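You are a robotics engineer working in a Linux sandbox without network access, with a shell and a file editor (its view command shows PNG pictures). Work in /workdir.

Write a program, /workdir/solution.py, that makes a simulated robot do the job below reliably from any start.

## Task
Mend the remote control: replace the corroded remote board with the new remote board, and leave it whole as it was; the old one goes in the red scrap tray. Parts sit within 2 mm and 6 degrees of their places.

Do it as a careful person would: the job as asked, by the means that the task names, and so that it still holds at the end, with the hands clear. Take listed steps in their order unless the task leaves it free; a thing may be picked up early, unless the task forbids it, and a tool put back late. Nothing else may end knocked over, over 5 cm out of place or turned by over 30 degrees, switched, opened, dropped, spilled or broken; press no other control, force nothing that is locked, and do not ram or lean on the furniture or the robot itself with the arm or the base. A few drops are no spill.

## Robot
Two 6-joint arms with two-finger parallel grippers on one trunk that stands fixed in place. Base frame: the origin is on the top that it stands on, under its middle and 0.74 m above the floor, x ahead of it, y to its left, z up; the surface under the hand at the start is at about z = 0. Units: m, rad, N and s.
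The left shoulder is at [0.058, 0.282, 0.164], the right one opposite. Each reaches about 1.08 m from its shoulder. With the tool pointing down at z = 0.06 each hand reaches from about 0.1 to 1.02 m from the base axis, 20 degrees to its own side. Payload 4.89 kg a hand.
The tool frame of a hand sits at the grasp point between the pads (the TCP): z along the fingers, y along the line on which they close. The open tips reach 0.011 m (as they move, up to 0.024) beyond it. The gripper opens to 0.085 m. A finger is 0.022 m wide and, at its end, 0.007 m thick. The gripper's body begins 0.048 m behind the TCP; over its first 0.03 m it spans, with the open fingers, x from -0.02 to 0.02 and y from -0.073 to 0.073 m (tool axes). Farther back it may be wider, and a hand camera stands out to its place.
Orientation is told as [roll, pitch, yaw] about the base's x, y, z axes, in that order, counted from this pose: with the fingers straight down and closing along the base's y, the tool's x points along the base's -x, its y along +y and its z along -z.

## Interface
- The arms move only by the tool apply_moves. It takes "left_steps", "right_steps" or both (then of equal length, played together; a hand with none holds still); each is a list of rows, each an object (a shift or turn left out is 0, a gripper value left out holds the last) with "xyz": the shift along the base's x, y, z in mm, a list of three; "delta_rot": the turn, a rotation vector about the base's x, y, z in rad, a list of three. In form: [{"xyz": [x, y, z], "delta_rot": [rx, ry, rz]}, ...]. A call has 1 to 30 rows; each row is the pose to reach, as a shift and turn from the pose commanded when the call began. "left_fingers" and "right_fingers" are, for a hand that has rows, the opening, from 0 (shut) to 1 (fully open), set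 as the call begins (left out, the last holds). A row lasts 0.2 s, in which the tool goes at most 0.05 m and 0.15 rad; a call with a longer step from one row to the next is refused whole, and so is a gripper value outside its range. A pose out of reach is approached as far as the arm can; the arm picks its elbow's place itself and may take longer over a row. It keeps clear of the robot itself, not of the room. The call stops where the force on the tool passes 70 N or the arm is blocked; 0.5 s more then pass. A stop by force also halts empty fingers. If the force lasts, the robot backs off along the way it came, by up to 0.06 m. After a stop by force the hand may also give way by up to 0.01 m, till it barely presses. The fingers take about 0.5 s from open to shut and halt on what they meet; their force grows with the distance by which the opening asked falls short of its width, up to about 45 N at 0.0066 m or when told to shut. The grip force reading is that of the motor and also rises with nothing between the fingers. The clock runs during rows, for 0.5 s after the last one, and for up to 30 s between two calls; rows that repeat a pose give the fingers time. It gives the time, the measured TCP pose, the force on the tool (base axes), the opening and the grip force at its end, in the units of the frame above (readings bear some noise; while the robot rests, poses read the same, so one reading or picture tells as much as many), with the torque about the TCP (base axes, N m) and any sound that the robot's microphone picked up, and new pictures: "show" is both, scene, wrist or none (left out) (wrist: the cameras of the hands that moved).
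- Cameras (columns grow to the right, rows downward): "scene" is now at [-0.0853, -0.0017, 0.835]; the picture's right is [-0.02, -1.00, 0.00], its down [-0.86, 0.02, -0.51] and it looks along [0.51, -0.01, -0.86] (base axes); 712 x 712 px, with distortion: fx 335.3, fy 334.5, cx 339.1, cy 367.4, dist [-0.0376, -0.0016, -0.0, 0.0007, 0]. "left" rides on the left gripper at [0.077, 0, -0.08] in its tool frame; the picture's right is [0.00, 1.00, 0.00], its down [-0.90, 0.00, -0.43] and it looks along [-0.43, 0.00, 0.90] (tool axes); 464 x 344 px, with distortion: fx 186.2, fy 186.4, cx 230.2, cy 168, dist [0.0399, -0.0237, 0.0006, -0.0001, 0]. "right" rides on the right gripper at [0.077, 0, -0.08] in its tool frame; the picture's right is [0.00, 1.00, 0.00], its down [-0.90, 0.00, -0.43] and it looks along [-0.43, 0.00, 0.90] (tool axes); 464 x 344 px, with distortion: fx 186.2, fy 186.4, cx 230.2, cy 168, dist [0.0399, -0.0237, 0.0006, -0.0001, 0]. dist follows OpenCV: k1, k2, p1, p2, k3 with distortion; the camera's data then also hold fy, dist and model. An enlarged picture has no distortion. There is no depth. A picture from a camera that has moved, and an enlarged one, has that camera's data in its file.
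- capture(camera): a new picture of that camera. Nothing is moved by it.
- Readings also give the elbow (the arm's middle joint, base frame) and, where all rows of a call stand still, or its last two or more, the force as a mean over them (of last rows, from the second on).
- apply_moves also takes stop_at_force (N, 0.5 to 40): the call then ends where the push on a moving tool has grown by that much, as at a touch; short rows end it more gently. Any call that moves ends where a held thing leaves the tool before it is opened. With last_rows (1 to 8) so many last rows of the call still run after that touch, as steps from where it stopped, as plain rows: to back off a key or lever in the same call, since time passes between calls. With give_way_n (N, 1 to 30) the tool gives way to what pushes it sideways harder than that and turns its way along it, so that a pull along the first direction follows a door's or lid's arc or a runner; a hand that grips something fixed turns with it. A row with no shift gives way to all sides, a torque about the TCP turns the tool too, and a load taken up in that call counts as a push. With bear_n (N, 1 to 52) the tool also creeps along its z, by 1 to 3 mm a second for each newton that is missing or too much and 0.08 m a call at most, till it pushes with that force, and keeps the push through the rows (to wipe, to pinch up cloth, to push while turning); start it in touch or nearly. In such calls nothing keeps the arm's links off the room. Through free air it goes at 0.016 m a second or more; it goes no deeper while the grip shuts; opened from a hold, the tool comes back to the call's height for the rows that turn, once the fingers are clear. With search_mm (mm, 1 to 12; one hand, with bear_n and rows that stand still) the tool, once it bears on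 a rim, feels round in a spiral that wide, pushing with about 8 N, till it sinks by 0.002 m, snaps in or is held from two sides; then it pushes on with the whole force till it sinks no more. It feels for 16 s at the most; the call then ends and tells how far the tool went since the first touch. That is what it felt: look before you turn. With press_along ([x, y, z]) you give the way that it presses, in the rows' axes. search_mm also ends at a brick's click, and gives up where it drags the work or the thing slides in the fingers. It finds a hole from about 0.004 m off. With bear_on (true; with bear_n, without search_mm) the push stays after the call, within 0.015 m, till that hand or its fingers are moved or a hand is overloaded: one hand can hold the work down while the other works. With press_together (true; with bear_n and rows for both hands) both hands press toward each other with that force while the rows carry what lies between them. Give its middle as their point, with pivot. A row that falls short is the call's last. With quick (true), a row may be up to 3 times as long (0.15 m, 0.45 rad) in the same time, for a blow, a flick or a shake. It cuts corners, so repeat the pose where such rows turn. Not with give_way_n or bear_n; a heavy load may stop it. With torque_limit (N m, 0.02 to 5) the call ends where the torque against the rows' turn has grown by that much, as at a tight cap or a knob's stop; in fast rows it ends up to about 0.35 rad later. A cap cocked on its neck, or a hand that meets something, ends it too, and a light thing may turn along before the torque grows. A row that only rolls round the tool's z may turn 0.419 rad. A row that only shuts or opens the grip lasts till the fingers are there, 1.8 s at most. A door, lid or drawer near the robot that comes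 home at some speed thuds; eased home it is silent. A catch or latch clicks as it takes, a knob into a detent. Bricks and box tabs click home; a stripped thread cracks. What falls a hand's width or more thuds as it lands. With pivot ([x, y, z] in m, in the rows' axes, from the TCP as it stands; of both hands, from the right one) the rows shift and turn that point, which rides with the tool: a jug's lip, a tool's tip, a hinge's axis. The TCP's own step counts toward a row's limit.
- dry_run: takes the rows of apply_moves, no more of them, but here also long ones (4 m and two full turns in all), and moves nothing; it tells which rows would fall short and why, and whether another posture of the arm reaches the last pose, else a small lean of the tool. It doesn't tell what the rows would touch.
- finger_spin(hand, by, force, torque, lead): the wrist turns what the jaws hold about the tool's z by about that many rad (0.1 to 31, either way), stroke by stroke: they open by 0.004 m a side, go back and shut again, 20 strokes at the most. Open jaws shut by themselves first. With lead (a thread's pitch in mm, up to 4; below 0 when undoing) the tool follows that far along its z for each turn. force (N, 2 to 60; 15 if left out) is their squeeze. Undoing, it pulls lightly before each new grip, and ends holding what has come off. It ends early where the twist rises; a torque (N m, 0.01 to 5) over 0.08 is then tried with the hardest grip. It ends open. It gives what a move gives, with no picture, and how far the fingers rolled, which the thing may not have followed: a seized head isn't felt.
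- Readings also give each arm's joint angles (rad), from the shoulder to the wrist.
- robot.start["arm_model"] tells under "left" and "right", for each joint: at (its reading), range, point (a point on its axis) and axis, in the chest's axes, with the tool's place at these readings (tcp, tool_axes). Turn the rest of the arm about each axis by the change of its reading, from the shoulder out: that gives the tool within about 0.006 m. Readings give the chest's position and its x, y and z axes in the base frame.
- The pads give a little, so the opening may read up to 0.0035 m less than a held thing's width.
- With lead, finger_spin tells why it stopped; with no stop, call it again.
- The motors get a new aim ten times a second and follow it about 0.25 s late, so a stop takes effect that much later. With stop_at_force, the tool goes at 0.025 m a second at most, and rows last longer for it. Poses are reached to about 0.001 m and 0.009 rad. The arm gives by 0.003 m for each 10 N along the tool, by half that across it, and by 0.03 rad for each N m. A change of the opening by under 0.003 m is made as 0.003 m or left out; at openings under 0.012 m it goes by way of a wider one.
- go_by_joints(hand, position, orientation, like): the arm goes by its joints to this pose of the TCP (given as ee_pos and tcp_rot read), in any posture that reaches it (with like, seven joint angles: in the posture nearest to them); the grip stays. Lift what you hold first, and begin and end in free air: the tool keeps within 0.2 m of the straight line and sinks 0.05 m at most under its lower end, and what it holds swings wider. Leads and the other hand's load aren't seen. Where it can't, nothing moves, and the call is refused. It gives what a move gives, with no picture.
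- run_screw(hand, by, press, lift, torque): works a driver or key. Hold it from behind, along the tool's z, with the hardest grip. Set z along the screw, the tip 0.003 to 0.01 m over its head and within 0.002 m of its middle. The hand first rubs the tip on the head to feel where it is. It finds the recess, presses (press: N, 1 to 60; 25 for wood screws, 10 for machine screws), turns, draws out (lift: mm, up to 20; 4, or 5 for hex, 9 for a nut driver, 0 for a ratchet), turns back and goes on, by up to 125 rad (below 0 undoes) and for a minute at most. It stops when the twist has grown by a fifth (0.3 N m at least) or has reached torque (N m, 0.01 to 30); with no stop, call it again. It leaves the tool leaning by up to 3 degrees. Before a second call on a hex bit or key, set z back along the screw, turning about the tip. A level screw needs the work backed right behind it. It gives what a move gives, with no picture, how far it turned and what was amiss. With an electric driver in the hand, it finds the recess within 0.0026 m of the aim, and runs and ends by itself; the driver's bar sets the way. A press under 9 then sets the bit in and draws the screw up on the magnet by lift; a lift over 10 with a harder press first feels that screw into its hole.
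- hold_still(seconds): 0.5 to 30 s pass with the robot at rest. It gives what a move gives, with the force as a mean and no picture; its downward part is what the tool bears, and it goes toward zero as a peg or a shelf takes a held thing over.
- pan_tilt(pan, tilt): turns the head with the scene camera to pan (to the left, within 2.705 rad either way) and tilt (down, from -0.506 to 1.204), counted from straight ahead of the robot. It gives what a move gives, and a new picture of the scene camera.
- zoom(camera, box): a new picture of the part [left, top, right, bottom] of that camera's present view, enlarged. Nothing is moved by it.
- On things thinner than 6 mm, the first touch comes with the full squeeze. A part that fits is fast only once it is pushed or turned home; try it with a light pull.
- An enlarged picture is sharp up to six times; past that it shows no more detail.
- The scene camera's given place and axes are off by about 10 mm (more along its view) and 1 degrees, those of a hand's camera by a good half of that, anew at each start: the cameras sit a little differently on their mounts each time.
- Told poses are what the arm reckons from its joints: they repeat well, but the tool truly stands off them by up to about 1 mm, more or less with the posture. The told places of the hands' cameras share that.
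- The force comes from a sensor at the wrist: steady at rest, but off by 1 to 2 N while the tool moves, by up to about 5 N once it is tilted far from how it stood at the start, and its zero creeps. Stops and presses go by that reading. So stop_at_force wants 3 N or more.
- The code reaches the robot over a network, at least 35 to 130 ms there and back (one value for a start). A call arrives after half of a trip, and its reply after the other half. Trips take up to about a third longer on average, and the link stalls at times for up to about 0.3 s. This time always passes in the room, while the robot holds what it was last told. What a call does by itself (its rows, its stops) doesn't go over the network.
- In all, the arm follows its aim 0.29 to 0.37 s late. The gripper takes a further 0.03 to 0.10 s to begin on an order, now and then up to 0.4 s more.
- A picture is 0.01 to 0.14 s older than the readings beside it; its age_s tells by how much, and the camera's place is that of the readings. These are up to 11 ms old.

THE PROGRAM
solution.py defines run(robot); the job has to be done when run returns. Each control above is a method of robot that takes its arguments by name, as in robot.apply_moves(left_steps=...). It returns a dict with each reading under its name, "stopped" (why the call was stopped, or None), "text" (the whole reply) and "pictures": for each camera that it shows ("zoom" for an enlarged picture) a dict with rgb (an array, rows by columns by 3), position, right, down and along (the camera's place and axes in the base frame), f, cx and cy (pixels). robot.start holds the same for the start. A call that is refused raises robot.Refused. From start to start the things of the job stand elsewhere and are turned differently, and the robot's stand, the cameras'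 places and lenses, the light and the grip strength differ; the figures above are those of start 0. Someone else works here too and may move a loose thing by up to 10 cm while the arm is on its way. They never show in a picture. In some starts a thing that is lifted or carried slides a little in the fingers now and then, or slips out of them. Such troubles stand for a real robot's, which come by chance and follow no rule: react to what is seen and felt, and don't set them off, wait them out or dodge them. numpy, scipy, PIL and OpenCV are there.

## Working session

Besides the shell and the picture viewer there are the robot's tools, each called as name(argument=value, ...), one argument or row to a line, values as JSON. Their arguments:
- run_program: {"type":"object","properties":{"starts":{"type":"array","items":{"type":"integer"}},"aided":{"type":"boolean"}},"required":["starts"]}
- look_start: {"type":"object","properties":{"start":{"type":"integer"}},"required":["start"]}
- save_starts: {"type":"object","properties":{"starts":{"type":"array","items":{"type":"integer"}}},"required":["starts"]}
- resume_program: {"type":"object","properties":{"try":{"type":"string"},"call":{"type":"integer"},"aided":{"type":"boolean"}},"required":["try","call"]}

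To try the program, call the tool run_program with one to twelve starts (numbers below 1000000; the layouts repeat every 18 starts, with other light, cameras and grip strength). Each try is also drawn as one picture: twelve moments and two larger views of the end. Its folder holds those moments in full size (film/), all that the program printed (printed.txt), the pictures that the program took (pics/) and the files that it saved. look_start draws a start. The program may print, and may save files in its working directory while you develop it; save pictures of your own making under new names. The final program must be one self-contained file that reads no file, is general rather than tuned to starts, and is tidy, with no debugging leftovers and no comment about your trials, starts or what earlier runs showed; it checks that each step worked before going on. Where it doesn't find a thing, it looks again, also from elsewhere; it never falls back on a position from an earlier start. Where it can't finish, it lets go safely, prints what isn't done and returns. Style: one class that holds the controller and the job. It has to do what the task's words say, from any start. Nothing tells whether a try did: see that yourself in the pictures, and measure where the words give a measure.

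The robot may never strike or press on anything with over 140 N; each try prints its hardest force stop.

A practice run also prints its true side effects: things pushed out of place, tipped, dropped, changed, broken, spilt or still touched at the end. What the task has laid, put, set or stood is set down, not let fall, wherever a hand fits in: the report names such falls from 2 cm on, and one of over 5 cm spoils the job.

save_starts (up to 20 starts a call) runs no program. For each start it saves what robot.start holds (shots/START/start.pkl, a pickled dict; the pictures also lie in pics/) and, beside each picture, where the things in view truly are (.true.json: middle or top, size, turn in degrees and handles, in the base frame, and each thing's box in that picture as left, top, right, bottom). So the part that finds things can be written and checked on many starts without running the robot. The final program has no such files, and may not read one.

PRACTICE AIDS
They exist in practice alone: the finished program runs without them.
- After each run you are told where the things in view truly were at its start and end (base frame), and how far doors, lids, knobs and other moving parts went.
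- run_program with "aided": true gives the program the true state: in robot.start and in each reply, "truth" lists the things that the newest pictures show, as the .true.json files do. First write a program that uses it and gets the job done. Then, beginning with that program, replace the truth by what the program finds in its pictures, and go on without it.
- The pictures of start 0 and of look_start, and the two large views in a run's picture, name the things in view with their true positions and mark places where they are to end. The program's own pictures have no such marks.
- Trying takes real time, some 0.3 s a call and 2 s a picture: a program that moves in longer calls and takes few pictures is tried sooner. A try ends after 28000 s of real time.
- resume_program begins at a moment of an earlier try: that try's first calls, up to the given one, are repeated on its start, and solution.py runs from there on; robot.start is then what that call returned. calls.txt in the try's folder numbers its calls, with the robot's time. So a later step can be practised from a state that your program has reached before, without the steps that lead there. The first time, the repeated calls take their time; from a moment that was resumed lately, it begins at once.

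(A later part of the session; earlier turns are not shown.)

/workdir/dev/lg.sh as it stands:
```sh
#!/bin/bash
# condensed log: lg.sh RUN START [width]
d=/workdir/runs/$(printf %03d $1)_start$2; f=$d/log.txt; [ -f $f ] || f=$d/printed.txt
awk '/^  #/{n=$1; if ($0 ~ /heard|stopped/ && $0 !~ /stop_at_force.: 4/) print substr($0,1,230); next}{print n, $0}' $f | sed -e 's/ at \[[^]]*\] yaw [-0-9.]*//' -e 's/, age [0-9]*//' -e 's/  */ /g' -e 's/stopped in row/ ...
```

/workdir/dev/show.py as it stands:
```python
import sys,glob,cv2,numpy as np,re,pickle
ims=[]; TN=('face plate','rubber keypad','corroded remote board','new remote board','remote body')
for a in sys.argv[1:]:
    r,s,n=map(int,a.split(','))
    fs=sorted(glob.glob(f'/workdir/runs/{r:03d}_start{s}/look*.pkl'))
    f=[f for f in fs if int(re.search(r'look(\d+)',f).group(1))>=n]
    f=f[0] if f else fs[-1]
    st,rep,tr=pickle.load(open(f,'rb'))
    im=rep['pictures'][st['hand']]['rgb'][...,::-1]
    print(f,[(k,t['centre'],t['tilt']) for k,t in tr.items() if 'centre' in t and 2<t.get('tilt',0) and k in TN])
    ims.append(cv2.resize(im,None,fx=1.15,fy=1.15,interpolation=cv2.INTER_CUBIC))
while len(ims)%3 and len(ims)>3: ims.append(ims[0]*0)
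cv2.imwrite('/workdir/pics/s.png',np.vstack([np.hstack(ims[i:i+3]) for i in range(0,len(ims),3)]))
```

run_program(
  starts=[18,19,21,23,24,25,26,27,29,31,32,34],
  aided=true,
)

```text
start 18: the program ran to its end; ended at 968 s after 647 calls; force stops 0; side effects: none; picture: runs/056_start18/film.png
truly, at the start (base frame, m): remote body middle [0.224, 0.053, 0.02], turned -93.0 degrees; new remote board middle [0.362, -0.109, 0.016], turned -91.0 degrees; rubber keypad middle [0.225, 0.073, 0.032], turned -93.0 degrees; face plate middle [0.225, 0.073, 0.026], turned -93.0 degrees; red scrap tray top [0.335, 0.116, 0.011], turned -8.0 degrees; remote control leaflet middle [0.573, 0.038, 0.133], turned -91.0 degrees; scrap tray middle [0.335, 0.116, 0.016], turned 172.0 degrees
truly, at the end (base frame, m): remote body middle [0.221, 0.054, 0.02], turned -92.0 degrees; new remote board middle [0.223, 0.075, 0.026], turned -92.0 degrees; rubber keypad middle [0.222, 0.075, 0.032], turned -92.0 degrees; face plate middle [0.222, 0.074, 0.026], turned -92.0 degrees; corroded remote board middle [0.336, 0.116, 0.012], turned -97.0 degrees; red scrap tray top [0.336, 0.116, 0.011], turned -7.0 degrees; blue t-shirt middle [0.454, 0.701, 0.046], its own corners (two of the hem, then the upper outer ends) [[0.411, 0.603, 0.002], [0.43, 0.635, 0.001], [0.494, 0.605, 0.03], [0.479, 0.605, 0.004]], the middle of its top edge [0.475, 0.76, 0.079], 13% lying open
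<face plate 0.72 #74> [close on the keypad.] <old board 0.24 #200> [be pushed clear first.] [be pushed clear first.] [needed a better grip.] <new board 0.31 #337> [on the new board.] [on the new board.] [on the new board.] [be pushed clear first.] [on the new board.] <keypad 0.95 #537> <face plate 0.29 #589> [in the scrap tray.]

start 19: the program ran to its end; ended at 410 s after 238 calls; force stops 0; side effects: none; picture: runs/056_start19/film.png
truly, at the start (base frame, m): remote body middle [0.338, 0.059, 0.02], turned -130.0 degrees; new remote board middle [0.386, -0.205, 0.016], turned -98.0 degrees; rubber keypad middle [0.351, 0.074, 0.032], turned -130.0 degrees; face plate middle [0.351, 0.074, 0.026], turned -130.0 degrees; red scrap tray top [0.381, 0.22, 0.011], turned 82.0 degrees; remote control leaflet middle [0.625, 0.015, 0.133], turned -90.0 degrees; scrap tray middle [0.381, 0.22, 0.016], turned -98.0 degrees
truly, at the end (base frame, m): remote body middle [0.338, 0.059, 0.02], turned -130.0 degrees; new remote board middle [0.365, 0.005, 0.008], turned -130.0 degrees; rubber keypad middle [0.314, -0.194, 0.02], turned -95.0 degrees; face plate middle [0.238, -0.184, 0.013], turned -98.0 degrees; corroded remote board middle [0.382, 0.22, 0.012], turned -8.0 degrees; red scrap tray top [0.381, 0.22, 0.011], turned 82.0 degrees; blue t-shirt middle [0.504, 0.651, 0.046], its own corners (two of the hem, then the upper outer ends) [[0.461, 0.553, 0.002], [0.48, 0.585, 0.001], [0.544, 0.555, 0.03], [0.529, 0.555, 0.004]], the middle of its top edge [0.525, 0.71, 0.079], 13% lying open; scrap tray middle [0.381, 0.22, 0.016], turned -98.0 degrees
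<face plate 0.13 #72> <new board 0.86 #212> [find the new board.]

start 21: the program ran to its end; ended at 914 s after 574 calls; force stops 0; side effects: none; picture: runs/056_start21/film.png
truly, at the start (base frame, m): remote body middle [0.297, -0.048, 0.02], turned -70.0 degrees; new remote board middle [0.428, -0.211, 0.016], turned -88.0 degrees; rubber keypad middle [0.29, -0.03, 0.032], turned -70.0 degrees; face plate middle [0.29, -0.03, 0.026], turned -70.0 degrees; red scrap tray top [0.345, 0.206, 0.011], turned 92.0 degrees; remote control leaflet middle [0.608, 0.041, 0.133], turned -91.0 degrees; scrap tray middle [0.345, 0.206, 0.016], turned -88.0 degrees; job board middle [0.344, -0.005, 0.008], turned -88.0 degrees
truly, at the end (base frame, m): remote body middle [0.294, -0.05, 0.02], turned -69.0 degrees; new remote board middle [0.287, -0.031, 0.026], turned -69.0 degrees; rubber keypad middle [0.287, -0.031, 0.032], turned -69.0 degrees; face plate middle [0.287, -0.031, 0.026], turned -69.0 degrees; corroded remote board middle [0.346, 0.206, 0.012], turned 2.0 degrees; red scrap tray top [0.345, 0.206, 0.011], turned 92.0 degrees; blue t-shirt middle [0.503, 0.652, 0.046], its own corners (two of the hem, then the upper outer ends) [[0.461, 0.553, 0.002], [0.479, 0.585, 0.001], [0.543, 0.555, 0.03], [0.529, 0.555, 0.004]], the middle of its top edge [0.525, 0.71, 0.079], 13% lying open; scrap tray middle [0.345, 0.206, 0.016], turned -88.0 degrees
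<face plate 0.10 #80> <keypad 0.89 #147> <old board 0.20 #198> [on the old board.] [needed a better grip.] <new board 0.18 #338> [needed a better grip.] <keypad 0.24 #424> <face plate 0.33 #486> [hand cannot reach there.] [hand cannot reach there.] [in the scrap tray.]

start 23: the program ran to its end; ended at 588 s after 377 calls; force stops 0; side effects: none; picture: runs/056_start23/film.png
truly, at the start (base frame, m): remote body middle [0.317, 0.098, 0.02], turned -82.0 degrees; new remote board middle [0.383, -0.136, 0.016], turned -89.0 degrees; rubber keypad middle [0.314, 0.118, 0.032], turned -82.0 degrees; face plate middle [0.314, 0.118, 0.026], turned -82.0 degrees; red scrap tray top [0.308, 0.282, 0.011], turned 91.0 degrees; remote control leaflet middle [0.548, 0.092, 0.133], turned -91.0 degrees; blue t-shirt middle [0.454, 0.701, 0.046], its own corners (two of the hem, then the upper outer ends) [[0.411, 0.603, 0.002], [0.43, 0.635, 0.001], [0.494, 0.605, 0.03], [0.479, 0.605, 0.004]], the middle of its top edge [0.475, 0.76, 0.079], 13% lying open; job board middle [0.303, 0.072, 0.008], turned -89.0 degrees; scrap tray middle [0.308, 0.282, 0.016], turned -89.0 degrees
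truly, at the end (base frame, m): remote body middle [0.316, 0.098, 0.02], turned -82.0 degrees; new remote board middle [0.314, 0.118, 0.026], turned -82.0 degrees; rubber keypad middle [0.313, 0.118, 0.032], turned -82.0 degrees; face plate middle [0.313, 0.118, 0.026], turned -82.0 degrees; corroded remote board middle [0.309, 0.272, 0.012], turned -4.0 degrees; red scrap tray top [0.308, 0.282, 0.011], turned 91.0 degrees; scrap tray middle [0.308, 0.282, 0.016], turned -89.0 degrees; blue t-shirt middle [0.454, 0.701, 0.046], its own corners (two of the hem, then the upper outer ends) [[0.411, 0.603, 0.002], [0.43, 0.635, 0.001], [0.494, 0.605, 0.03], [0.479, 0.605, 0.004]], the middle of its top edge [0.475, 0.76, 0.079], 13% lying open; remote control leaflet middle [0.548, 0.092, 0.133], turned -91.0 degrees
<face plate 0.06 #72> <keypad 0.07 #136> <old board 0.93 #192> <new board 0.61 #220> <face plate 0.95 #316> [in the scrap tray.]

start 24: the program ran to its end; ended at 989 s after 591 calls; force stops 0; side effects: none; picture: runs/056_start24/film.png
truly, at the start (base frame, m): remote body middle [0.332, -0.004, 0.02], turned -103.0 degrees; new remote board middle [0.406, -0.196, 0.016], turned -90.0 degrees; rubber keypad middle [0.337, 0.016, 0.032], turned -103.0 degrees; face plate middle [0.337, 0.016, 0.026], turned -103.0 degrees; red scrap tray top [0.342, 0.224, 0.011], turned 90.0 degrees; remote control leaflet middle [0.598, 0.077, 0.133], turned -85.0 degrees; scrap tray middle [0.342, 0.224, 0.016], turned -90.0 degrees; blue t-shirt middle [0.504, 0.651, 0.046], its own corners (two of the hem, then the upper outer ends) [[0.461, 0.553, 0.002], [0.48, 0.585, 0.001], [0.544, 0.555, 0.03], [0.529, 0.555, 0.004]], the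 middle of its top edge [0.525, 0.71, 0.079], 13% lying open; job board middle [0.332, 0.014, 0.008], turned -90.0 degrees
truly, at the end (base frame, m): remote body middle [0.333, -0.003, 0.02], turned -103.0 degrees; new remote board middle [0.337, 0.017, 0.026], turned -103.0 degrees; rubber keypad middle [0.337, 0.017, 0.032], turned -103.0 degrees; face plate middle [0.337, 0.017, 0.026], turned -103.0 degrees; corroded remote board middle [0.342, 0.223, 0.012], turned 0.0 degrees; red scrap tray top [0.342, 0.224, 0.011], turned 90.0 degrees; blue t-shirt middle [0.504, 0.651, 0.046], its own corners (two of the hem, then the upper outer ends) [[0.461, 0.553, 0.002], [0.48, 0.585, 0.001], [0.544, 0.555, 0.03], [0.529, 0.555, 0.004]], the middle of its top edge [0.525, 0.71, 0.079], 13% lying open; scrap tray middle [0.342, 0.224, 0.016], turned -90.0 degrees; remote control leaflet middle [0.598, 0.077, 0.133], turned -85.0 degrees
<face plate 0.75 #72> <keypad 0.45 #148> <old board 0.84 #198> <new board 0.20 #257> [be pushed clear first.] [be pushed clear first.] [on the new board.] [needed a better grip.] <keypad 0.34 #477> <face plate 0.72 #539> [in the scrap tray.]

start 25: the program ran to its end; ended at 732 s after 436 calls; force stops 0; side effects: none; picture: runs/056_start25/film.png
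truly, at the start (base frame, m): remote body middle [0.284, 0.037, 0.02], turned -124.0 degrees; new remote board middle [0.364, -0.142, 0.016], turned -92.0 degrees; rubber keypad middle [0.295, 0.054, 0.032], turned -124.0 degrees; face plate middle [0.295, 0.054, 0.026], turned -124.0 degrees; red scrap tray top [0.31, 0.28, 0.011], turned 88.0 degrees; remote control leaflet middle [0.544, -0.043, 0.133], turned -92.0 degrees; scrap tray middle [0.31, 0.28, 0.016], turned -92.0 degrees; blue t-shirt middle [0.454, 0.701, 0.046], its own corners (two of the hem, then the upper outer ends) [[0.411, 0.603, 0.002], [0.43, 0.635, 0.001], [0.494, 0.605, 0.03], [0.479, 0.605, 0.004]], the middle of its top edge [0.475, 0.76, 0.079], 13% lying open; job board middle [0.295, 0.07, 0.008], turned -92.0 degrees
truly, at the end (base frame, m): remote body middle [0.286, 0.037, 0.02], turned -124.0 degrees; new remote board middle [0.297, 0.054, 0.026], turned -124.0 degrees; rubber keypad middle [0.297, 0.054, 0.032], turned -124.0 degrees; face plate middle [0.297, 0.054, 0.026], turned -124.0 degrees; corroded remote board middle [0.31, 0.28, 0.012], turned -2.0 degrees; red scrap tray top [0.31, 0.28, 0.011], turned 88.0 degrees; scrap tray middle [0.31, 0.28, 0.016], turned -92.0 degrees; blue t-shirt middle [0.454, 0.701, 0.046], its own corners (two of the hem, then the upper outer ends) [[0.411, 0.603, 0.002], [0.43, 0.635, 0.001], [0.494, 0.605, 0.03], [0.479, 0.605, 0.004]], the middle of its top edge [0.475, 0.76, 0.079], 13% lying open
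<face plate 0.87 #75> <keypad 0.78 #144> <old board 0.65 #197> <new board 0.08 #265> <keypad 0.02 #324> <face plate 0.74 #384> [in the scrap tray.]

start 26: the program ran to its end; ended at 992 s after 617 calls; force stops 13, the hardest at 105 N; side effects: none; picture: runs/056_start26/film.png
truly, at the start (base frame, m): remote body middle [0.259, -0.012, 0.02], turned -90.0 degrees; new remote board middle [0.396, -0.209, 0.016], turned -94.0 degrees; rubber keypad middle [0.259, 0.008, 0.032], turned -90.0 degrees; face plate middle [0.259, 0.008, 0.026], turned -90.0 degrees; red scrap tray top [0.36, 0.214, 0.011], turned 86.0 degrees; remote control leaflet middle [0.625, -0.076, 0.133], turned -90.0 degrees; scrap tray middle [0.36, 0.214, 0.016], turned -94.0 degrees; job board middle [0.336, 0.006, 0.008], turned -94.0 degrees
truly, at the end (base frame, m): remote body middle [0.257, -0.011, 0.02], turned -90.0 degrees; new remote board middle [0.257, 0.008, 0.026], turned -91.0 degrees; rubber keypad middle [0.257, 0.009, 0.032], turned -90.0 degrees; face plate middle [0.256, -0.043, 0.041], turned -91.0 degrees; corroded remote board middle [0.361, 0.214, 0.012], turned -4.0 degrees; red scrap tray top [0.36, 0.214, 0.011], turned 86.0 degrees; blue t-shirt middle [0.504, 0.651, 0.046], its own corners (two of the hem, then the upper outer ends) [[0.461, 0.553, 0.002], [0.48, 0.585, 0.001], [0.544, 0.555, 0.03], [0.529, 0.555, 0.004]], the middle of its top edge [0.525, 0.71, 0.079], 13% lying open; scrap tray middle [0.36, 0.214, 0.016], turned -94.0 degrees
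<face plate 0.43 #71> <keypad 0.87 #142> <old board 0.30 #197> [on the old board.] [on the old board.] [needed a better grip.] <new board 1.00 #360> <keypad 0.37 #424> [be pushed clear first.] [be pushed clear first.] [something on its way.] [be pushed clear first.] [needed a better grip.] <face plate 0.85 #590> [now the measured one.] [now the measured one.] [now the measured one.] [now the measured one.] [now the measured one.] [now the measured one.] [now the measured one.] [now the measured one.] [now the measured one.] [now the measured one.] [now the measured one.] [now the measured one.] [now the measured one.] [the face plate on.]

start 27: the program ran to its end; ended at 523 s after 324 calls; force stops 0; side effects: none; picture: runs/056_start27/film.png
truly, at the start (base frame, m): remote body middle [0.305, 0.049, 0.02], turned -116.0 degrees; new remote board middle [0.423, -0.212, 0.016], turned -90.0 degrees; rubber keypad middle [0.314, 0.067, 0.032], turned -116.0 degrees; face plate middle [0.314, 0.067, 0.026], turned -116.0 degrees; red scrap tray top [0.356, 0.208, 0.011], turned 90.0 degrees; remote control leaflet middle [0.619, 0.057, 0.133], turned -89.0 degrees; job board middle [0.347, -0.002, 0.008], turned -90.0 degrees; blue t-shirt middle [0.504, 0.651, 0.046], its own corners (two of the hem, then the upper outer ends) [[0.461, 0.553, 0.002], [0.48, 0.585, 0.001], [0.544, 0.555, 0.03], [0.529, 0.555, 0.004]], the middle of its top edge [0.525, 0.71, 0.079], 13% lying open
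truly, at the end (base frame, m): remote body middle [0.303, 0.05, 0.02], turned -116.0 degrees; new remote board middle [0.312, 0.068, 0.026], turned -116.0 degrees; rubber keypad middle [0.341, -0.008, 0.012], turned -116.0 degrees; face plate middle [0.271, -0.213, 0.013], turned -90.0 degrees; corroded remote board middle [0.356, 0.207, 0.012], turned 0.0 degrees; red scrap tray top [0.356, 0.208, 0.011], turned 90.0 degrees; blue t-shirt middle [0.504, 0.651, 0.046], its own corners (two of the hem, then the upper outer ends) [[0.461, 0.553, 0.002], [0.48, 0.585, 0.001], [0.544, 0.555, 0.03], [0.529, 0.555, 0.004]], the middle of its top edge [0.525, 0.71, 0.079], 13% lying open; scrap tray middle [0.356, 0.208, 0.016], turned -90.0 degrees
<face plate 0.27 #71> <keypad 0.72 #136> <new board 0.96 #236> <keypad 0.86 #297> [cannot find the keypad.]

start 29: the program ran to its end; ended at 707 s after 449 calls; force stops 0; side effects: none; picture: runs/056_start29/film.png
truly, at the start (base frame, m): remote body middle [0.296, -0.051, 0.02], turned -83.0 degrees; new remote board middle [0.422, -0.211, 0.016], turned -90.0 degrees; rubber keypad middle [0.294, -0.031, 0.032], turned -83.0 degrees; face plate middle [0.294, -0.031, 0.026], turned -83.0 degrees; red scrap tray top [0.356, 0.208, 0.011], turned 90.0 degrees; remote control leaflet middle [0.61, -0.07, 0.133], turned -88.0 degrees; scrap tray middle [0.356, 0.208, 0.016], turned -90.0 degrees; job board middle [0.347, -0.002, 0.008], turned -90.0 degrees
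truly, at the end (base frame, m): remote body middle [0.297, -0.051, 0.02], turned -83.0 degrees; new remote board middle [0.295, -0.031, 0.026], turned -82.0 degrees; rubber keypad middle [0.295, -0.031, 0.032], turned -83.0 degrees; face plate middle [0.294, -0.031, 0.026], turned -82.0 degrees; corroded remote board middle [0.357, 0.208, 0.012], turned 0.0 degrees; red scrap tray top [0.356, 0.208, 0.011], turned 90.0 degrees; blue t-shirt middle [0.503, 0.652, 0.046], its own corners (two of the hem, then the upper outer ends) [[0.461, 0.553, 0.002], [0.479, 0.585, 0.001], [0.543, 0.555, 0.03], [0.529, 0.555, 0.004]], the middle of its top edge [0.525, 0.71, 0.079], 13% lying open; scrap tray middle [0.356, 0.208, 0.016], turned -90.0 degrees
<face plate 0.05 #78> <keypad 0.29 #149> <old board 0.67 #203> <keypad 0.58 #302> [needed a better grip.] <face plate 0.99 #388> [in the scrap tray.]

start 31: the program ran to its end; ended at 634 s after 424 calls; force stops 0; side effects: none; picture: runs/056_start31/film.png
truly, at the start (base frame, m): remote body middle [0.264, 0.095, 0.02], turned -46.0 degrees; new remote board middle [0.317, -0.149, 0.016], turned -92.0 degrees; rubber keypad middle [0.25, 0.109, 0.032], turned -46.0 degrees; face plate middle [0.25, 0.109, 0.026], turned -46.0 degrees; red scrap tray top [0.265, 0.273, 0.011], turned 88.0 degrees; remote control leaflet middle [0.506, 0.125, 0.133], turned -91.0 degrees; scrap tray middle [0.265, 0.273, 0.016], turned -92.0 degrees; blue t-shirt middle [0.404, 0.701, 0.046], its own corners (two of the hem, then the upper outer ends) [[0.361, 0.603, 0.002], [0.38, 0.635, 0.001], [0.444, 0.605, 0.03], [0.429, 0.605, 0.004]], the middle of its top edge [0.425, 0.76, 0.079], 13% lying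 open
truly, at the end (base frame, m): remote body middle [0.262, 0.093, 0.02], turned -43.0 degrees; new remote board middle [0.317, -0.149, 0.016], turned -92.0 degrees; rubber keypad middle [0.241, -0.147, 0.02], turned -92.0 degrees; face plate middle [0.166, -0.144, 0.013], turned -92.0 degrees; corroded remote board middle [0.157, 0.231, 0.008], turned -33.0 degrees; red scrap tray top [0.265, 0.277, 0.011], turned 86.0 degrees; remote control leaflet middle [0.506, 0.125, 0.133], turned -91.0 degrees; scrap tray middle [0.265, 0.277, 0.016], turned -94.0 degrees
<face plate 0.34 #72> <keypad 0.40 #148> <old board 0.37 #205> [be pushed clear first.] [be pushed clear first.] [be pushed clear first.] [hand cannot reach there.] [hand cannot reach there.] [hand cannot reach there.] [hand cannot reach there.] [be pushed clear first.] [find the old board.]

start 32: the program ran to its end; ended at 993 s after 623 calls; force stops 0; side effects: none; picture: runs/056_start32/film.png
truly, at the start (base frame, m): remote body middle [0.299, -0.008, 0.02], turned -88.0 degrees; new remote board middle [0.444, -0.156, 0.016], turned -86.0 degrees; rubber keypad middle [0.298, 0.012, 0.032], turned -88.0 degrees; face plate middle [0.298, 0.012, 0.026], turned -88.0 degrees; red scrap tray top [0.347, 0.258, 0.011], turned 94.0 degrees; remote control leaflet middle [0.617, 0.072, 0.133], turned -89.0 degrees; scrap tray middle [0.347, 0.258, 0.016], turned -86.0 degrees; job board middle [0.353, 0.048, 0.008], turned -86.0 degrees
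truly, at the end (base frame, m): remote body middle [0.3, -0.008, 0.02], turned -88.0 degrees; new remote board middle [0.3, 0.012, 0.026], turned -88.0 degrees; rubber keypad middle [0.3, 0.012, 0.032], turned -88.0 degrees; face plate middle [0.445, -0.156, 0.013], turned -86.0 degrees; corroded remote board middle [0.347, 0.257, 0.012], turned 4.0 degrees; red scrap tray top [0.347, 0.258, 0.011], turned 94.0 degrees; scrap tray middle [0.347, 0.258, 0.016], turned -86.0 degrees; blue t-shirt middle [0.504, 0.701, 0.046], its own corners (two of the hem, then the upper outer ends) [[0.461, 0.603, 0.002], [0.48, 0.635, 0.001], [0.544, 0.605, 0.03], [0.529, 0.605, 0.004]], the middle of its top edge [0.525, 0.76, 0.079], 13% lying open; remote control leaflet middle [0.617, 0.072, 0.133], turned -89.0 degrees
<face plate 0.79 #71> <keypad 0.13 #146> <old board 0.35 #207> <new board 0.51 #272> <face plate 0.45 #365> [something on its way.] [as the tool got.] [be pushed clear first.] [be pushed clear first.] [be pushed clear first.] [something on its way.] [as the tool got.] [as the tool got.] [be pushed clear first.] [be pushed clear first.] [be pushed clear first.] [be pushed clear first.] [needed a better grip.] [the face plate on.]

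start 34: the program ran to its end; ended at 665 s after 402 calls; force stops 0; side effects: none; picture: runs/056_start34/film.png
truly, at the start (base frame, m): remote body middle [0.313, 0.115, 0.02], turned -62.0 degrees; new remote board middle [0.346, -0.143, 0.016], turned -92.0 degrees; rubber keypad middle [0.304, 0.133, 0.032], turned -62.0 degrees; face plate middle [0.304, 0.133, 0.026], turned -62.0 degrees; red scrap tray top [0.292, 0.278, 0.011], turned 88.0 degrees; remote control leaflet middle [0.556, -0.015, 0.133], turned -87.0 degrees; blue t-shirt middle [0.454, 0.701, 0.046], its own corners (two of the hem, then the upper outer ends) [[0.411, 0.603, 0.002], [0.43, 0.635, 0.001], [0.494, 0.605, 0.03], [0.479, 0.605, 0.004]], the middle of its top edge [0.475, 0.76, 0.079], 13% lying open; scrap tray middle [0.292, 0.278, 0.016], turned -92.0 degrees; job board middle [0.277, 0.068, 0.008], turned -92.0 degrees
truly, at the end (base frame, m): remote body middle [0.313, 0.115, 0.02], turned -62.0 degrees; new remote board middle [0.303, 0.133, 0.026], turned -62.0 degrees; rubber keypad middle [0.303, 0.132, 0.032], turned -62.0 degrees; face plate middle [0.303, 0.132, 0.026], turned -62.0 degrees; corroded remote board middle [0.292, 0.279, 0.012], turned -1.0 degrees; red scrap tray top [0.292, 0.278, 0.011], turned 88.0 degrees; blue t-shirt middle [0.454, 0.701, 0.046], its own corners (two of the hem, then the upper outer ends) [[0.411, 0.603, 0.002], [0.43, 0.635, 0.001], [0.494, 0.605, 0.03], [0.479, 0.605, 0.004]], the middle of its top edge [0.475, 0.76, 0.079], 13% lying open; scrap tray middle [0.292, 0.278, 0.016], turned -92.0 degrees
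<face plate 0.79 #73> <old board 0.32 #171> <new board 0.95 #231> <keypad 0.40 #291> <face plate 0.69 #347> [in the scrap tray.]
```

```bash
cd /workdir; dev/lg.sh 56 26 200 | tail -32 | cut -c1-200 | head -24; echo; dev/lg.sh 56 32 | sed -n '/DROP face plate/,$p' | tail -n +1 | awk '/DROP face/{c++} c>=2' | head -60; python3 dev/show.py 56,19,213 56,27,298 56,26,591 56,32,366 56,31,206 56,32,420
```

```text
#596 ACCEPT [0.57, 0.5, 0.4, 0.39] body tilt 0.7 | ERR xy [-1.9 1.1] z -0.4 yaw -2.8 (tilt 0)
#599 REJECT [0.5, 0.38, 0.19] body tilt 0.0 | ERR xy [-3.3 0.8] z -0.4 yaw -3.5 (tilt 0)
#599 REJECT [0.51, 0.32, 0.3, 0.29] body tilt 0.4 | ERR xy [-3.3 1.3] z -0.6 yaw -3.5 (tilt 0)
#601 ACCEPT [0.56, 0.5, 0.49, 0.49] body tilt 0.1 | ERR xy [361. -96.3] z 1.5 yaw -18.4 (tilt 0)
 #602 972s l n17 [0.5974, -0.1004, 0.1401] [0.063, 0.001, -1.759] F[-3.3, 1.4, 1.6] w0.0852 g0.0 {'left_fingers': 1.0} [' 17 (left hand): the force on the tool passed its limit ']
#602 Trying again to snap the face plate on:  17 (left hand): the force on the tool passed its limit at 70 N (the readings are from after the stop); the commanded pose is now the measured one.
 #603 973s l n3 [0.6045, -0.1019, 0.1391] [0.131, 0.002, -1.799] F[-6.2, -0.6, 2.9] w0.0848 g0.0 {'left_fingers': 1.0} [' 3 (left hand): the force on the tool passed its limit a']
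#603 Trying again to snap the face plate on:  3 (left hand): the force on the tool passed its limit at 105 N (the readings are from after the stop); the commanded pose is now the measured one.
 #604 974s l n3 [0.6052, -0.1022, 0.1387] [0.131, -0.004, -1.813] F[-6.1, -0.6, 2.9] w0.0844 g0.2 {'left_fingers': 1.0} [' 3 (left hand): the force on the tool passed its limit a']
#604 Trying again to snap the face plate on:  3 (left hand): the force on the tool passed its limit at 79 N (the readings are from after the stop); the commanded pose is now the measured one.
 #605 975s l n3 [0.6061, -0.1028, 0.1375] [0.162, -0.009, -1.831] F[-6.0, -0.4, 4.5] w0.0844 g0.1 {'left_fingers': 1.0} [' 3 (left hand): the force on the tool passed its limit a']
#605 Trying again to snap the face plate on:  3 (left hand): the force on the tool passed its limit at 100 N (the readings are from after the stop); the commanded pose is now the measured one.
 #606 976s l n3 [0.6066, -0.1032, 0.1375] [0.157, -0.005, -1.839] F[-5.9, 2.5, 3.2] w0.0844 g0.0 {'left_fingers': 1.0} [' 3 (left hand): the force on the tool passed its limit a']
#606 Trying again to snap the face plate on:  3 (left hand): the force on the tool passed its limit at 78 N (the readings are from after the stop); the commanded pose is now the measured one.
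 #607 977s l n3 [0.6062, -0.1036, 0.1373] [0.164, -0.009, -1.848] F[-6.3, 0.9, 3.1] w0.0844 g0.0 {'left_fingers': 1.0} [' 3 (left hand): the force on the tool passed its limit a']
#607 Trying again to snap the face plate on:  3 (left hand): the force on the tool passed its limit at 79 N (the readings are from after the stop); the commanded pose is now the measured one.
 #608 978s l n3 [0.6058, -0.1042, 0.1351] [0.197, -0.002, -1.852] F[-4.2, 2.2, 2.5] w0.0844 g0.0 {'left_fingers': 1.0} [' 3 (left hand): the force on the tool passed its limit a']
#608 Trying again to snap the face plate on:  3 (left hand): the force on the tool passed its limit at 102 N (the readings are from after the stop); the commanded pose is now the measured one.
 #609 979s l n3 [0.6065, -0.105, 0.1367] [0.167, -0.014, -1.862] F[-6.5, 2.3, 3.7] w0.084 g0.2 {'left_fingers': 1.0} [' 3 (left hand): the force on the tool passed its limit a']
#609 Trying again to snap the face plate on:  3 (left hand): the force on the tool passed its limit at 79 N (the readings are from after the stop); the commanded pose is now the measured one.
 #610 980s l n3 [0.6061, -0.1051, 0.1367] [0.169, -0.009, -1.867] F[-6.6, 1.1, 3.3] w0.0844 g0.1 {'left_fingers': 1.0} [' 3 (left hand): the force on the tool passed its limit a']
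#610 Trying again to snap the face plate on:  3 (left hand): the force on the tool passed its limit at 77 N (the readings are from after the stop); the commanded pose is now the measured one.
 #611 981s l n3 [0.6066, -0.106, 0.1362] [0.185, -0.005, -1.866] F[-6.6, 0.9, 2.2] w0.0844 g0.0 {'left_fingers': 1.0} [' 3 (left hand): the force on the tool passed its limit a']
#611 Trying again to snap the face plate on:  3 (left hand): the force on the tool passed its limit at 94 N (the readings are from after the stop); the commanded pose is now the measured one.

#365 DROP face plate
#367 Trying again to snap the face plate on: the face plate slipped out of the fingers.
#371 ACCEPT [0.91, 0.36, 0.32] body tilt 0.0 | ERR xy [0.7 1. ] z 0.2 yaw -0.1 (tilt 0)
#375 ACCEPT [1.0, 0.3, 0.29] face plate tilt 0.7 | ERR xy [0. 1.7] z -0.2 yaw -0.1 (tilt 0)
#383 Trying again to snap the face plate on: the hand met something on its way.
#387 ACCEPT [0.92, 0.31, 0.27] body tilt 0.0 | ERR xy [0.8 1.1] z 0.1 yaw -0.1 (tilt 0)
#391 ACCEPT [0.99, 0.3, 0.29] face plate tilt 0.4 | ERR xy [-0.2 1.6] z -0.4 yaw -0.1 (tilt 0)
 #399 643s l n5 [0.3526, -0.0789, 0.0367] [0.0, 0.002, -0.037] F[-0.2, -0.1, 1.4] w0.0 g28.0 {'stop_at_force': 7} [' 5
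#399 Trying again to snap the face plate on:  5
#403 ACCEPT [0.91, 0.36, 0.26] body tilt 0.0 | ERR xy [0.9 1. ] z 0.2 yaw -0.1 (tilt 0)
#407 ACCEPT [1.0, 0.3, 0.29] face plate tilt 0.4 | ERR xy [0.1 1.7] z -0.2 yaw -0.1 (tilt 0)
 #418 672s l n13 [0.3591, 0.0836, 0.0331] [0.0, -0.002, -0.04] F[-0.4, -0.4, 0.6] w0.0 g25.9 {'stop_at_force': 5} [' 3
#420 Trying again to snap the face plate on: the face plate had to be pushed clear first.
#423 ACCEPT [0.92, 0.35, 0.3] body tilt 0.0 | ERR xy [0.8 1.1] z 0.2 yaw -0.1 (tilt 0)
#427 ACCEPT [1.0, 0.3, 0.29] face plate tilt 0.6 | ERR xy [0.6 1.3] z -0.3 yaw -0.2 (tilt 0)
 #438 702s l n10 [0.3591, 0.0794, 0.0329] [0.0, 0.0, -0.042] F[-0.2, 0.1, 0.0] w0.0 g28.5 {'stop_at_force': 5} [' 3
#440 Trying again to snap the face plate on: the face plate had to be pushed clear first.
#443 ACCEPT [0.91, 0.29, 0.25] body tilt 0.0 | ERR xy [0.5 1. ] z 0.1 yaw -0.1 (tilt 0)
#447 ACCEPT [1.0, 0.3, 0.29] face plate tilt 0.5 | ERR xy [0.4 1.3] z -0.4 yaw -0.0 (tilt 0)
 #458 732s l n10 [0.3581, 0.0745, 0.0335] [0.0, -0.002, -0.037] F[-0.1, 0.3, 0.4] w0.0 g27.8 {'stop_at_force': 5} [' 3
#460 Trying again to snap the face plate on: the face plate had to be pushed clear first.
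#463 ACCEPT [0.92, 0.3, 0.25] body tilt 0.0 | ERR xy [0.6 1.3] z 0.2 yaw -0.1 (tilt 0)
#467 ACCEPT [1.0, 0.36, 0.29] face plate tilt 0.5 | ERR xy [0.4 1.5] z -0.6 yaw 0.2 (tilt 0)
#476 Trying again to snap the face plate on: the hand met something on its way.
#481 ACCEPT [0.92, 0.28, 0.26] body tilt 0.0 | ERR xy [0.6 0.9] z 0.2 yaw -0.1 (tilt 0)
#485 ACCEPT [1.0, 0.38, 0.29] face plate tilt 0.4 | ERR xy [0.5 1.7] z -0.4 yaw 0.2 (tilt 0)
 #493 784s l n6 [0.3528, -0.0932, 0.037] [0.0, 0.002, -0.033] F[-0.9, -0.2, 1.1] w0.0 g26.9 {'stop_at_force': 7} [' 6
#493 Trying again to snap the face plate on:  6
#497 ACCEPT [0.91, 0.28, 0.27] body tilt 0.0 | ERR xy [0.7 1.1] z 0.2 yaw -0.1 (tilt 0)
#501 ACCEPT [0.99, 0.36, 0.31] face plate tilt 0.5 | ERR xy [0.3 1.6] z -0.2 yaw 0.2 (tilt 0)
 #509 807s l n5 [0.3529, -0.0933, 0.0368] [0.002, 0.0, -0.035] F[-0.6, 0.5, 1.1] w0.0 g28.0 {'stop_at_force': 7} [' 5
#509 Trying again to snap the face plate on:  5
#513 ACCEPT [0.91, 0.34, 0.25] body tilt 0.0 | ERR xy [0.5 1. ] z 0.2 yaw -0.1 (tilt 0)
#517 ACCEPT [0.98, 0.36, 0.31] face plate tilt 0.5 | ERR xy [0.4 1.7] z -0.3 yaw 0.2 (tilt 0)
 #528 836s l n8 [0.3581, 0.0696, 0.0329] [0.004, -0.002, -0.033] F[-0.8, -0.7, 0.3] w0.0 g26.4 {'stop_at_force': 5} [' 3
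#530 Trying again to snap the face plate on: the face plate had to be pushed clear first.
#533 ACCEPT [0.92, 0.36, 0.23] body tilt 0.0 | ERR xy [0.6 0.9] z 0.2 yaw -0.1 (tilt 0)
#537 ACCEPT [1.0, 0.36, 0.29] face plate tilt 0.5 | ERR xy [0.4 0.8] z -0.4 yaw 0.3 (tilt 0)
 #548 866s l n8 [0.3576, 0.064, 0.0335] [0.0, 0.001, -0.031] F[-0.7, -0.1, 0.1] w0.0 g28.4 {'stop_at_force': 5} [' 3
#550 Trying again to snap the face plate on: the face plate had to be pushed clear first.
#553 ACCEPT [0.91, 0.28, 0.24] body tilt 0.0 | ERR xy [0.6 0.8] z 0.1 yaw -0.2 (tilt 0)
#557 ACCEPT [1.0, 0.3, 0.29] face plate tilt 0.6 | ERR xy [0.6 1.7] z -0.3 yaw 0.4 (tilt 0)
 #572 901s l n5 [0.3574, 0.0598, 0.0315] [0.0, 0.0, -0.025] F[-0.3, -0.1, 0.0] w0.0 g28.4 {'stop_at_force': 5} [' 3
#574 Trying again to snap the face plate on: the face plate had to be pushed clear first.
#577 ACCEPT [0.92, 0.3, 0.25] body tilt 0.0 | ERR xy [0.8 1. ] z 0.1 yaw -0.1 (tilt 0)
#581 ACCEPT [1.0, 0.29, 0.29] face plate tilt 0.6 | ERR xy [0.9 0.9] z -0.3 yaw 0.3 (tilt 0)
#593 Trying again to snap the face plate on: the face plate had to be pushed clear first.
#596 ACCEPT [0.93, 0.35, 0.29] body tilt 0.0 | ERR xy [0.7 1. ] z 0.1 yaw -0.2 (tilt 0)
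#600 ACCEPT [1.0, 0.29, 0.29] face plate tilt 0.4 | ERR xy [0.5 1.3] z -0.4 yaw 0.3 (tilt 0)
#607 ACCEPT [0.71, 0.29, 0.29] face plate tilt 0.5 | ERR xy [0.4 2.1] z -0.5 yaw 0.3 (tilt 0)
#612 HOLD [-44.1 -0. 25.1 -8.4 2. -1.7] face plate tilt 0.4 | ERR xy [0.1 1.5] z -0.2 yaw 0.4 (tilt 0)
#616 NOHOLD [-44.1 -0. 25.1 -8.4 2. -1.7] face plate tilt 0.2 | ERR xy [-0.6 1.2] z 0.2 yaw 0.5 (tilt 0)
#620 Trying again to snap the face plate on: the face plate needed a better grip.
#620 Stopped: could not snap the face plate on.
#620 Not done: snap the face plate on
/workdir/runs/056_start19/look218.pkl [('new remote board', [0.365, 0.005, 0.008], 180)]
/workdir/runs/056_start27/look303.pkl [('rubber keypad', [0.341, -0.008, 0.012], 180)]
/workdir/runs/056_start26/look596.pkl []
/workdir/runs/056_start32/look371.pkl []
/workdir/runs/056_start31/look211.pkl []
/workdir/runs/056_start32/look423.pkl []
```

View /workdir/pics/s.png

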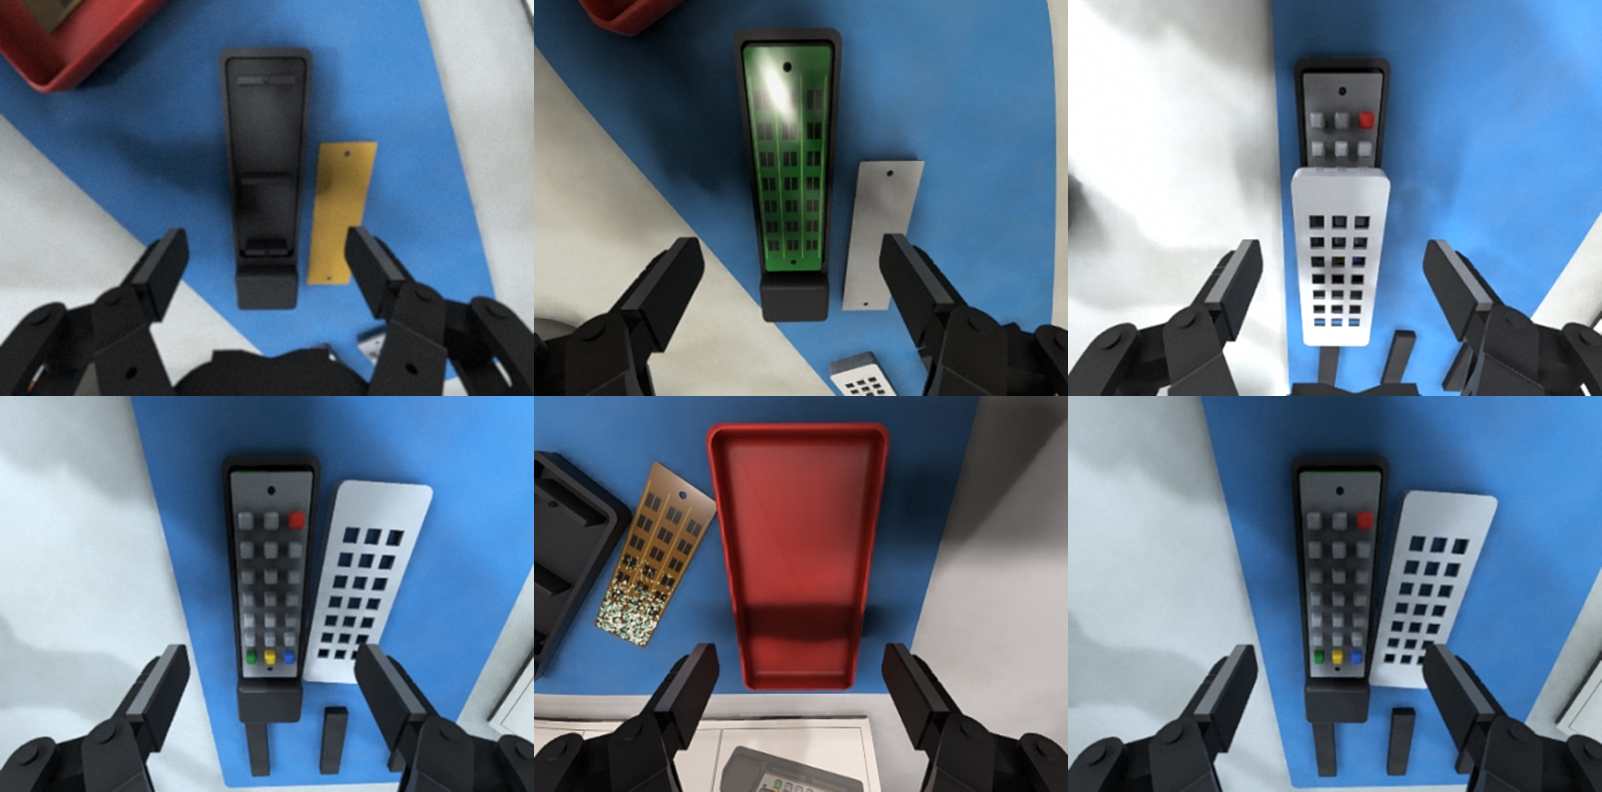

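```bash
cd /workdir; ls dev; cat dev/mkdrop.sh dev/droptest.py; dev/lg.sh 56 31 | awk '/DROP old/{c++} c>=1' | head -40; grep -n "^  #2[12][0-9] " runs/056_start31/log.txt | cut -c1-170 | sed -n 5,20p
```

```text
base.py
dbg.py
dropjob.py
drops.py
droptest.py
e1.py
e2.py
e3.py
e4.py
e5.py
e6.py
e7.py
ev.py
f.sh
g1.py
g2.py
g3.py
g4.py
g5.py
g6.py
g7.py
geo.pkl
geo.py
geo2.pkl
geo2.py
geo3.py
io_.py
lg.sh
main.py
main_v1.py
main_v2.py
main_v3.py
main_v4.py
mk.py
mkdrop.sh
mkjob.sh
pl.py
rect.py
rel.py
replay.py
sheet.py
show.py
slides.py
st.py
stress.py
t1.py
t2.py
t3.py
t4.py
t5.py
t_scene.py
vis.py
#!/bin/bash
cd /workdir; (cat dev/main.py dev/dbg.py; echo "SEED=$1; PART=$2"; cat dev/droptest.py) | sed 's/builtins.print(str(a\[0\])\[:110\])/builtins.print("[" + " ".join(str(a[0]).split(":")[-1].split()[-4:]) + "]", end=" ")/' > solution.py

def run(robot):
    m = Dbg(Spy(robot))
    seed = int(robot.start["pictures"]["scene"]["rgb"].sum()) % 100000
    rng = np.random.default_rng(seed + SEED)
    name = PART[seed % len(PART)]
    try:
        m.persist("find", m.survey)
        m.persist("calibrate", m.calibrate)
        m.persist("map", m.map_surroundings)
        m.persist("plate", lambda: m.set_aside("face plate"))
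        if name != "face plate":
            m.persist("OUT", m.take_keypad_out)
        m.persist("take", lambda: m.take(name))
        for k in range(5):
            what = rng.choice(["body", "body", "rest 0", "rest 1", "rest 2", "scrap tray"])
            half = SIZE[m.kind(what)][1] / 2
            place = m.on_floor(m.places[what])
            toward = np.sign(m.apply(inv(place), m.places["job board"][:3, 3])[1])
            place = place @ m.pose((rng.uniform(-.04, .04), toward * (half + rng.uniform(-.002, .03)), CARRY_HEIGHT), (0, 0, rng.normal() * 0.25))
            try:
                m.carry(m.facing(place, m.held_pose()))
                m.set_fingers(m.hand, m.grip.width + 0.006)
                m.check_grip()
            except InterruptedError:
                pass
            n0 = m.robot.n
            builtins.print(f"drop {name} by {what} #{n0}", end=" ")
            m.persist("take", lambda: m.take(name))
            builtins.print("ok", m.robot.n - n0)
    except RuntimeError as e:
        print("Stopped " + str(e))
#205 DROP old board
#207 Trying again to put the old board in the scrap tray: the old board slipped out of the fingers.
#211 ACCEPT [1.0, 0.43, 0.23] scrap tray tilt 0.0 | ERR xy [-0.6 0.5] z 0.1 yaw 0.1 (tilt 0)
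#215 ACCEPT [0.88, 0.41, 0.28] old board tilt 0.6 | ERR xy [-0.6 0.3] z -0.8 yaw -0.3 (tilt 0)
#219 ACCEPT [0.87, 0.31, 0.26] old board tilt 0.6 | ERR xy [-0.7 0.3] z -1.1 yaw -0.2 (tilt 0)
#232 Trying again to put the old board in the scrap tray: the old board had to be pushed clear first.
#235 ACCEPT [1.0, 0.39, 0.23] scrap tray tilt 0.0 | ERR xy [-0.7 0.4] z 0.1 yaw 0.2 (tilt 0)
#239 ACCEPT [0.89, 0.33, 0.28] old board tilt 0.6 | ERR xy [-0.6 0.5] z -0.9 yaw -0.2 (tilt 0)
#243 ACCEPT [0.85, 0.3, 0.26] old board tilt 0.4 | ERR xy [-0.5 0.6] z -1.0 yaw -0.2 (tilt 0)
#256 Trying again to put the old board in the scrap tray: the old board had to be pushed clear first.
#259 ACCEPT [1.0, 0.43, 0.23] scrap tray tilt 0.0 | ERR xy [-0.9 0.6] z 0.1 yaw -0.5 (tilt 0)
#263 ACCEPT [0.86, 0.33, 0.26] old board tilt 0.6 | ERR xy [-0.5 0.1] z -1.2 yaw -0.0 (tilt 0)
#267 ACCEPT [0.85, 0.3, 0.25] old board tilt 0.6 | ERR xy [-0.8 -0.1] z -1.1 yaw 0.0 (tilt 0)
#280 Trying again to put the old board in the scrap tray: the old board had to be pushed clear first.
#283 ACCEPT [1.0, 0.45, 0.23] scrap tray tilt 0.0 | ERR xy [-0.9 1. ] z 0.1 yaw -0.4 (tilt 0)
#287 ACCEPT [0.86, 0.3, 0.26] old board tilt 0.3 | ERR xy [-0.4 0.7] z -1.1 yaw 0.2 (tilt 0)
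#291 ACCEPT [0.85, 0.3, 0.26] old board tilt 0.4 | ERR xy [-0.3 0.4] z -1.0 yaw 0.2 (tilt 0)
#303 Trying again to put the old board in the scrap tray: the hand cannot reach there.
#307 ACCEPT [1.0, 0.39, 0.23] scrap tray tilt 0.0 | ERR xy [-0.8 0.9] z 0.1 yaw -0.3 (tilt 0)
#311 ACCEPT [0.85, 0.3, 0.26] old board tilt 0.5 | ERR xy [-0.3 0.8] z -1.0 yaw 0.2 (tilt 0)
#315 ACCEPT [0.85, 0.28, 0.26] old board tilt 0.3 | ERR xy [-0.3 0.8] z -0.9 yaw 0.2 (tilt 0)
#327 Trying again to put the old board in the scrap tray: the hand cannot reach there.
#331 ACCEPT [1.0, 0.41, 0.23] scrap tray tilt 0.0 | ERR xy [-0.9 0.9] z 0.1 yaw -0.3 (tilt 0)
#335 ACCEPT [0.85, 0.3, 0.26] old board tilt 0.4 | ERR xy [-0.4 0.7] z -1.0 yaw 0.3 (tilt 0)
#339 ACCEPT [0.85, 0.3, 0.26] old board tilt 0.5 | ERR xy [-0.3 0.7] z -0.9 yaw 0.3 (tilt 0)
#351 Trying again to put the old board in the scrap tray: the hand cannot reach there.
#355 ACCEPT [1.0, 0.39, 0.23] scrap tray tilt 0.0 | ERR xy [-1. 1.1] z 0.1 yaw -0.4 (tilt 0)
#359 ACCEPT [0.85, 0.3, 0.27] old board tilt 0.4 | ERR xy [-0.3 0.7] z -0.9 yaw 0.3 (tilt 0)
#363 ACCEPT [0.86, 0.28, 0.27] old board tilt 0.3 | ERR xy [-0.1 0.5] z -1.1 yaw 0.3 (tilt 0)
#375 Trying again to put the old board in the scrap tray: the hand cannot reach there.
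#379 ACCEPT [1.0, 0.43, 0.22] scrap tray tilt 0.0 | ERR xy [-0.9 1. ] z 0.1 yaw -0.3 (tilt 0)
#383 ACCEPT [0.86, 0.3, 0.26] old board tilt 0.4 | ERR xy [-0.3 0.5] z -1.1 yaw 0.2 (tilt 0)
#387 ACCEPT [0.86, 0.3, 0.26] old board tilt 0.5 | ERR xy [-0.2 0.5] z -1.2 yaw 0.2 (tilt 0)
#400 Trying again to put the old board in the scrap tray: the old board had to be pushed clear first.
#403 ACCEPT [1.0, 0.43, 0.4] scrap tray tilt 0.0 | ERR xy [-0.7 0.4] z 0.2 yaw -0.2 (tilt 0)
#407 REJECT [0.56, 0.25, 0.23, 0.56] old board tilt 0.2 | ERR xy [-0.6 -0. ] z -1.3 yaw 0.1 (tilt 0)
#407 ACCEPT [0.56, 0.31, 0.25, 0.23] old board tilt 0.3 | ERR xy [-0.6 0. ] z -1.3 yaw 0.1 (tilt 0)
#409 ACCEPT [0.61, 0.26, 0.25, 0.61] old board tilt 0.5 | ERR xy [-0.7 0.3] z -0.8 yaw -0.0 (tilt 0)
#412 REJECT [0.58, 0.29, 0.26, 0.58] old board tilt 0.2 | ERR xy [-0.3 0.3] z -0.8 yaw 0.1 (tilt 0)
#412 ACCEPT [0.58, 0.3, 0.26, 0.26] old board tilt 0.2 | ERR xy [-0.3 0.4] z -0.7 yaw 0.1 (tilt 0)
269:  #214 334s l n4 [0.2722, 0.1598, 0.0696] [0.004, -0.002, -0.513] F[0.0, 0.1, 0.1] w0.0849 g0.0 {'stop_at_force': 7} 
270:  #215 335s l n1 [0.2721, 0.1598, 0.0696] [0.002, -0.002, -0.513] F[-0.2, 0.3, 0.1] w0.0849 g0.0 {'show': 'wrist'} 
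272:  #216 336s l n3 [0.2718, 0.1599, 0.0798] [0.004, -0.002, -0.513] F[-0.4, 0.1, -0.4] w0.0849 g0.0  
273:  #217 337s l n3 [0.2689, 0.1616, 0.0795] [0.002, -0.002, -0.649] F[-0.1, 0.2, -0.5] w0.0849 g0.0 {'left_fingers': 1.0} 
274:  #218 339s l n4 [0.2692, 0.1623, 0.0704] [0.002, -0.002, -0.648] F[-0.3, 0.3, -0.1] w0.0849 g0.1 {'stop_at_force': 7} 
275:  #219 340s l n1 [0.2692, 0.1623, 0.0704] [0.002, -0.002, -0.648] F[-0.3, 0.0, -0.2] w0.0849 g0.0 {'show': 'wrist'} 
277:  #220 dry_run 
278:  #221 dry_run 
279:  #222 dry_run 
280:  #223 dry_run 
281:  #224 342s l n3 [0.2691, 0.1621, 0.0796] [0.002, -0.002, -0.648] F[0.0, 0.5, -0.7] w0.0849 g0.1  
282:  #225 345s l n15 [0.3139, 0.1287, 0.0794] [0.003, -0.004, -2.22] F[-0.6, 0.1, -0.3] w0.0 g27.8 {'left_fingers': 0.0} 
283:  #226 348s l n8 [0.3137, 0.1285, 0.0471] [-0.003, 0.005, -2.218] F[0.2, 0.1, 0.2] w0.0 g27.6 {'stop_at_force': 7} 
284:  #227 350s l n6 [0.3138, 0.1285, 0.035] [0.002, -0.004, -2.218] F[-0.3, 0.1, -0.2] w0.0 g27.9 {'stop_at_force': 7} 
285:  #228 352s l n10 [0.3139, 0.1285, 0.031] [0.002, -0.002, -2.218] F[0.0, -0.3, 0.9] w0.0 g28.1 {'stop_at_force': 4} ['stopped in row 7 (left hand): the force on the t
286:  #229 353s l n2 [0.314, 0.1285, 0.0321] [0.002, -0.004, -2.218] F[-0.1, -0.1, -0.2] w0.0 g27.8  
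```

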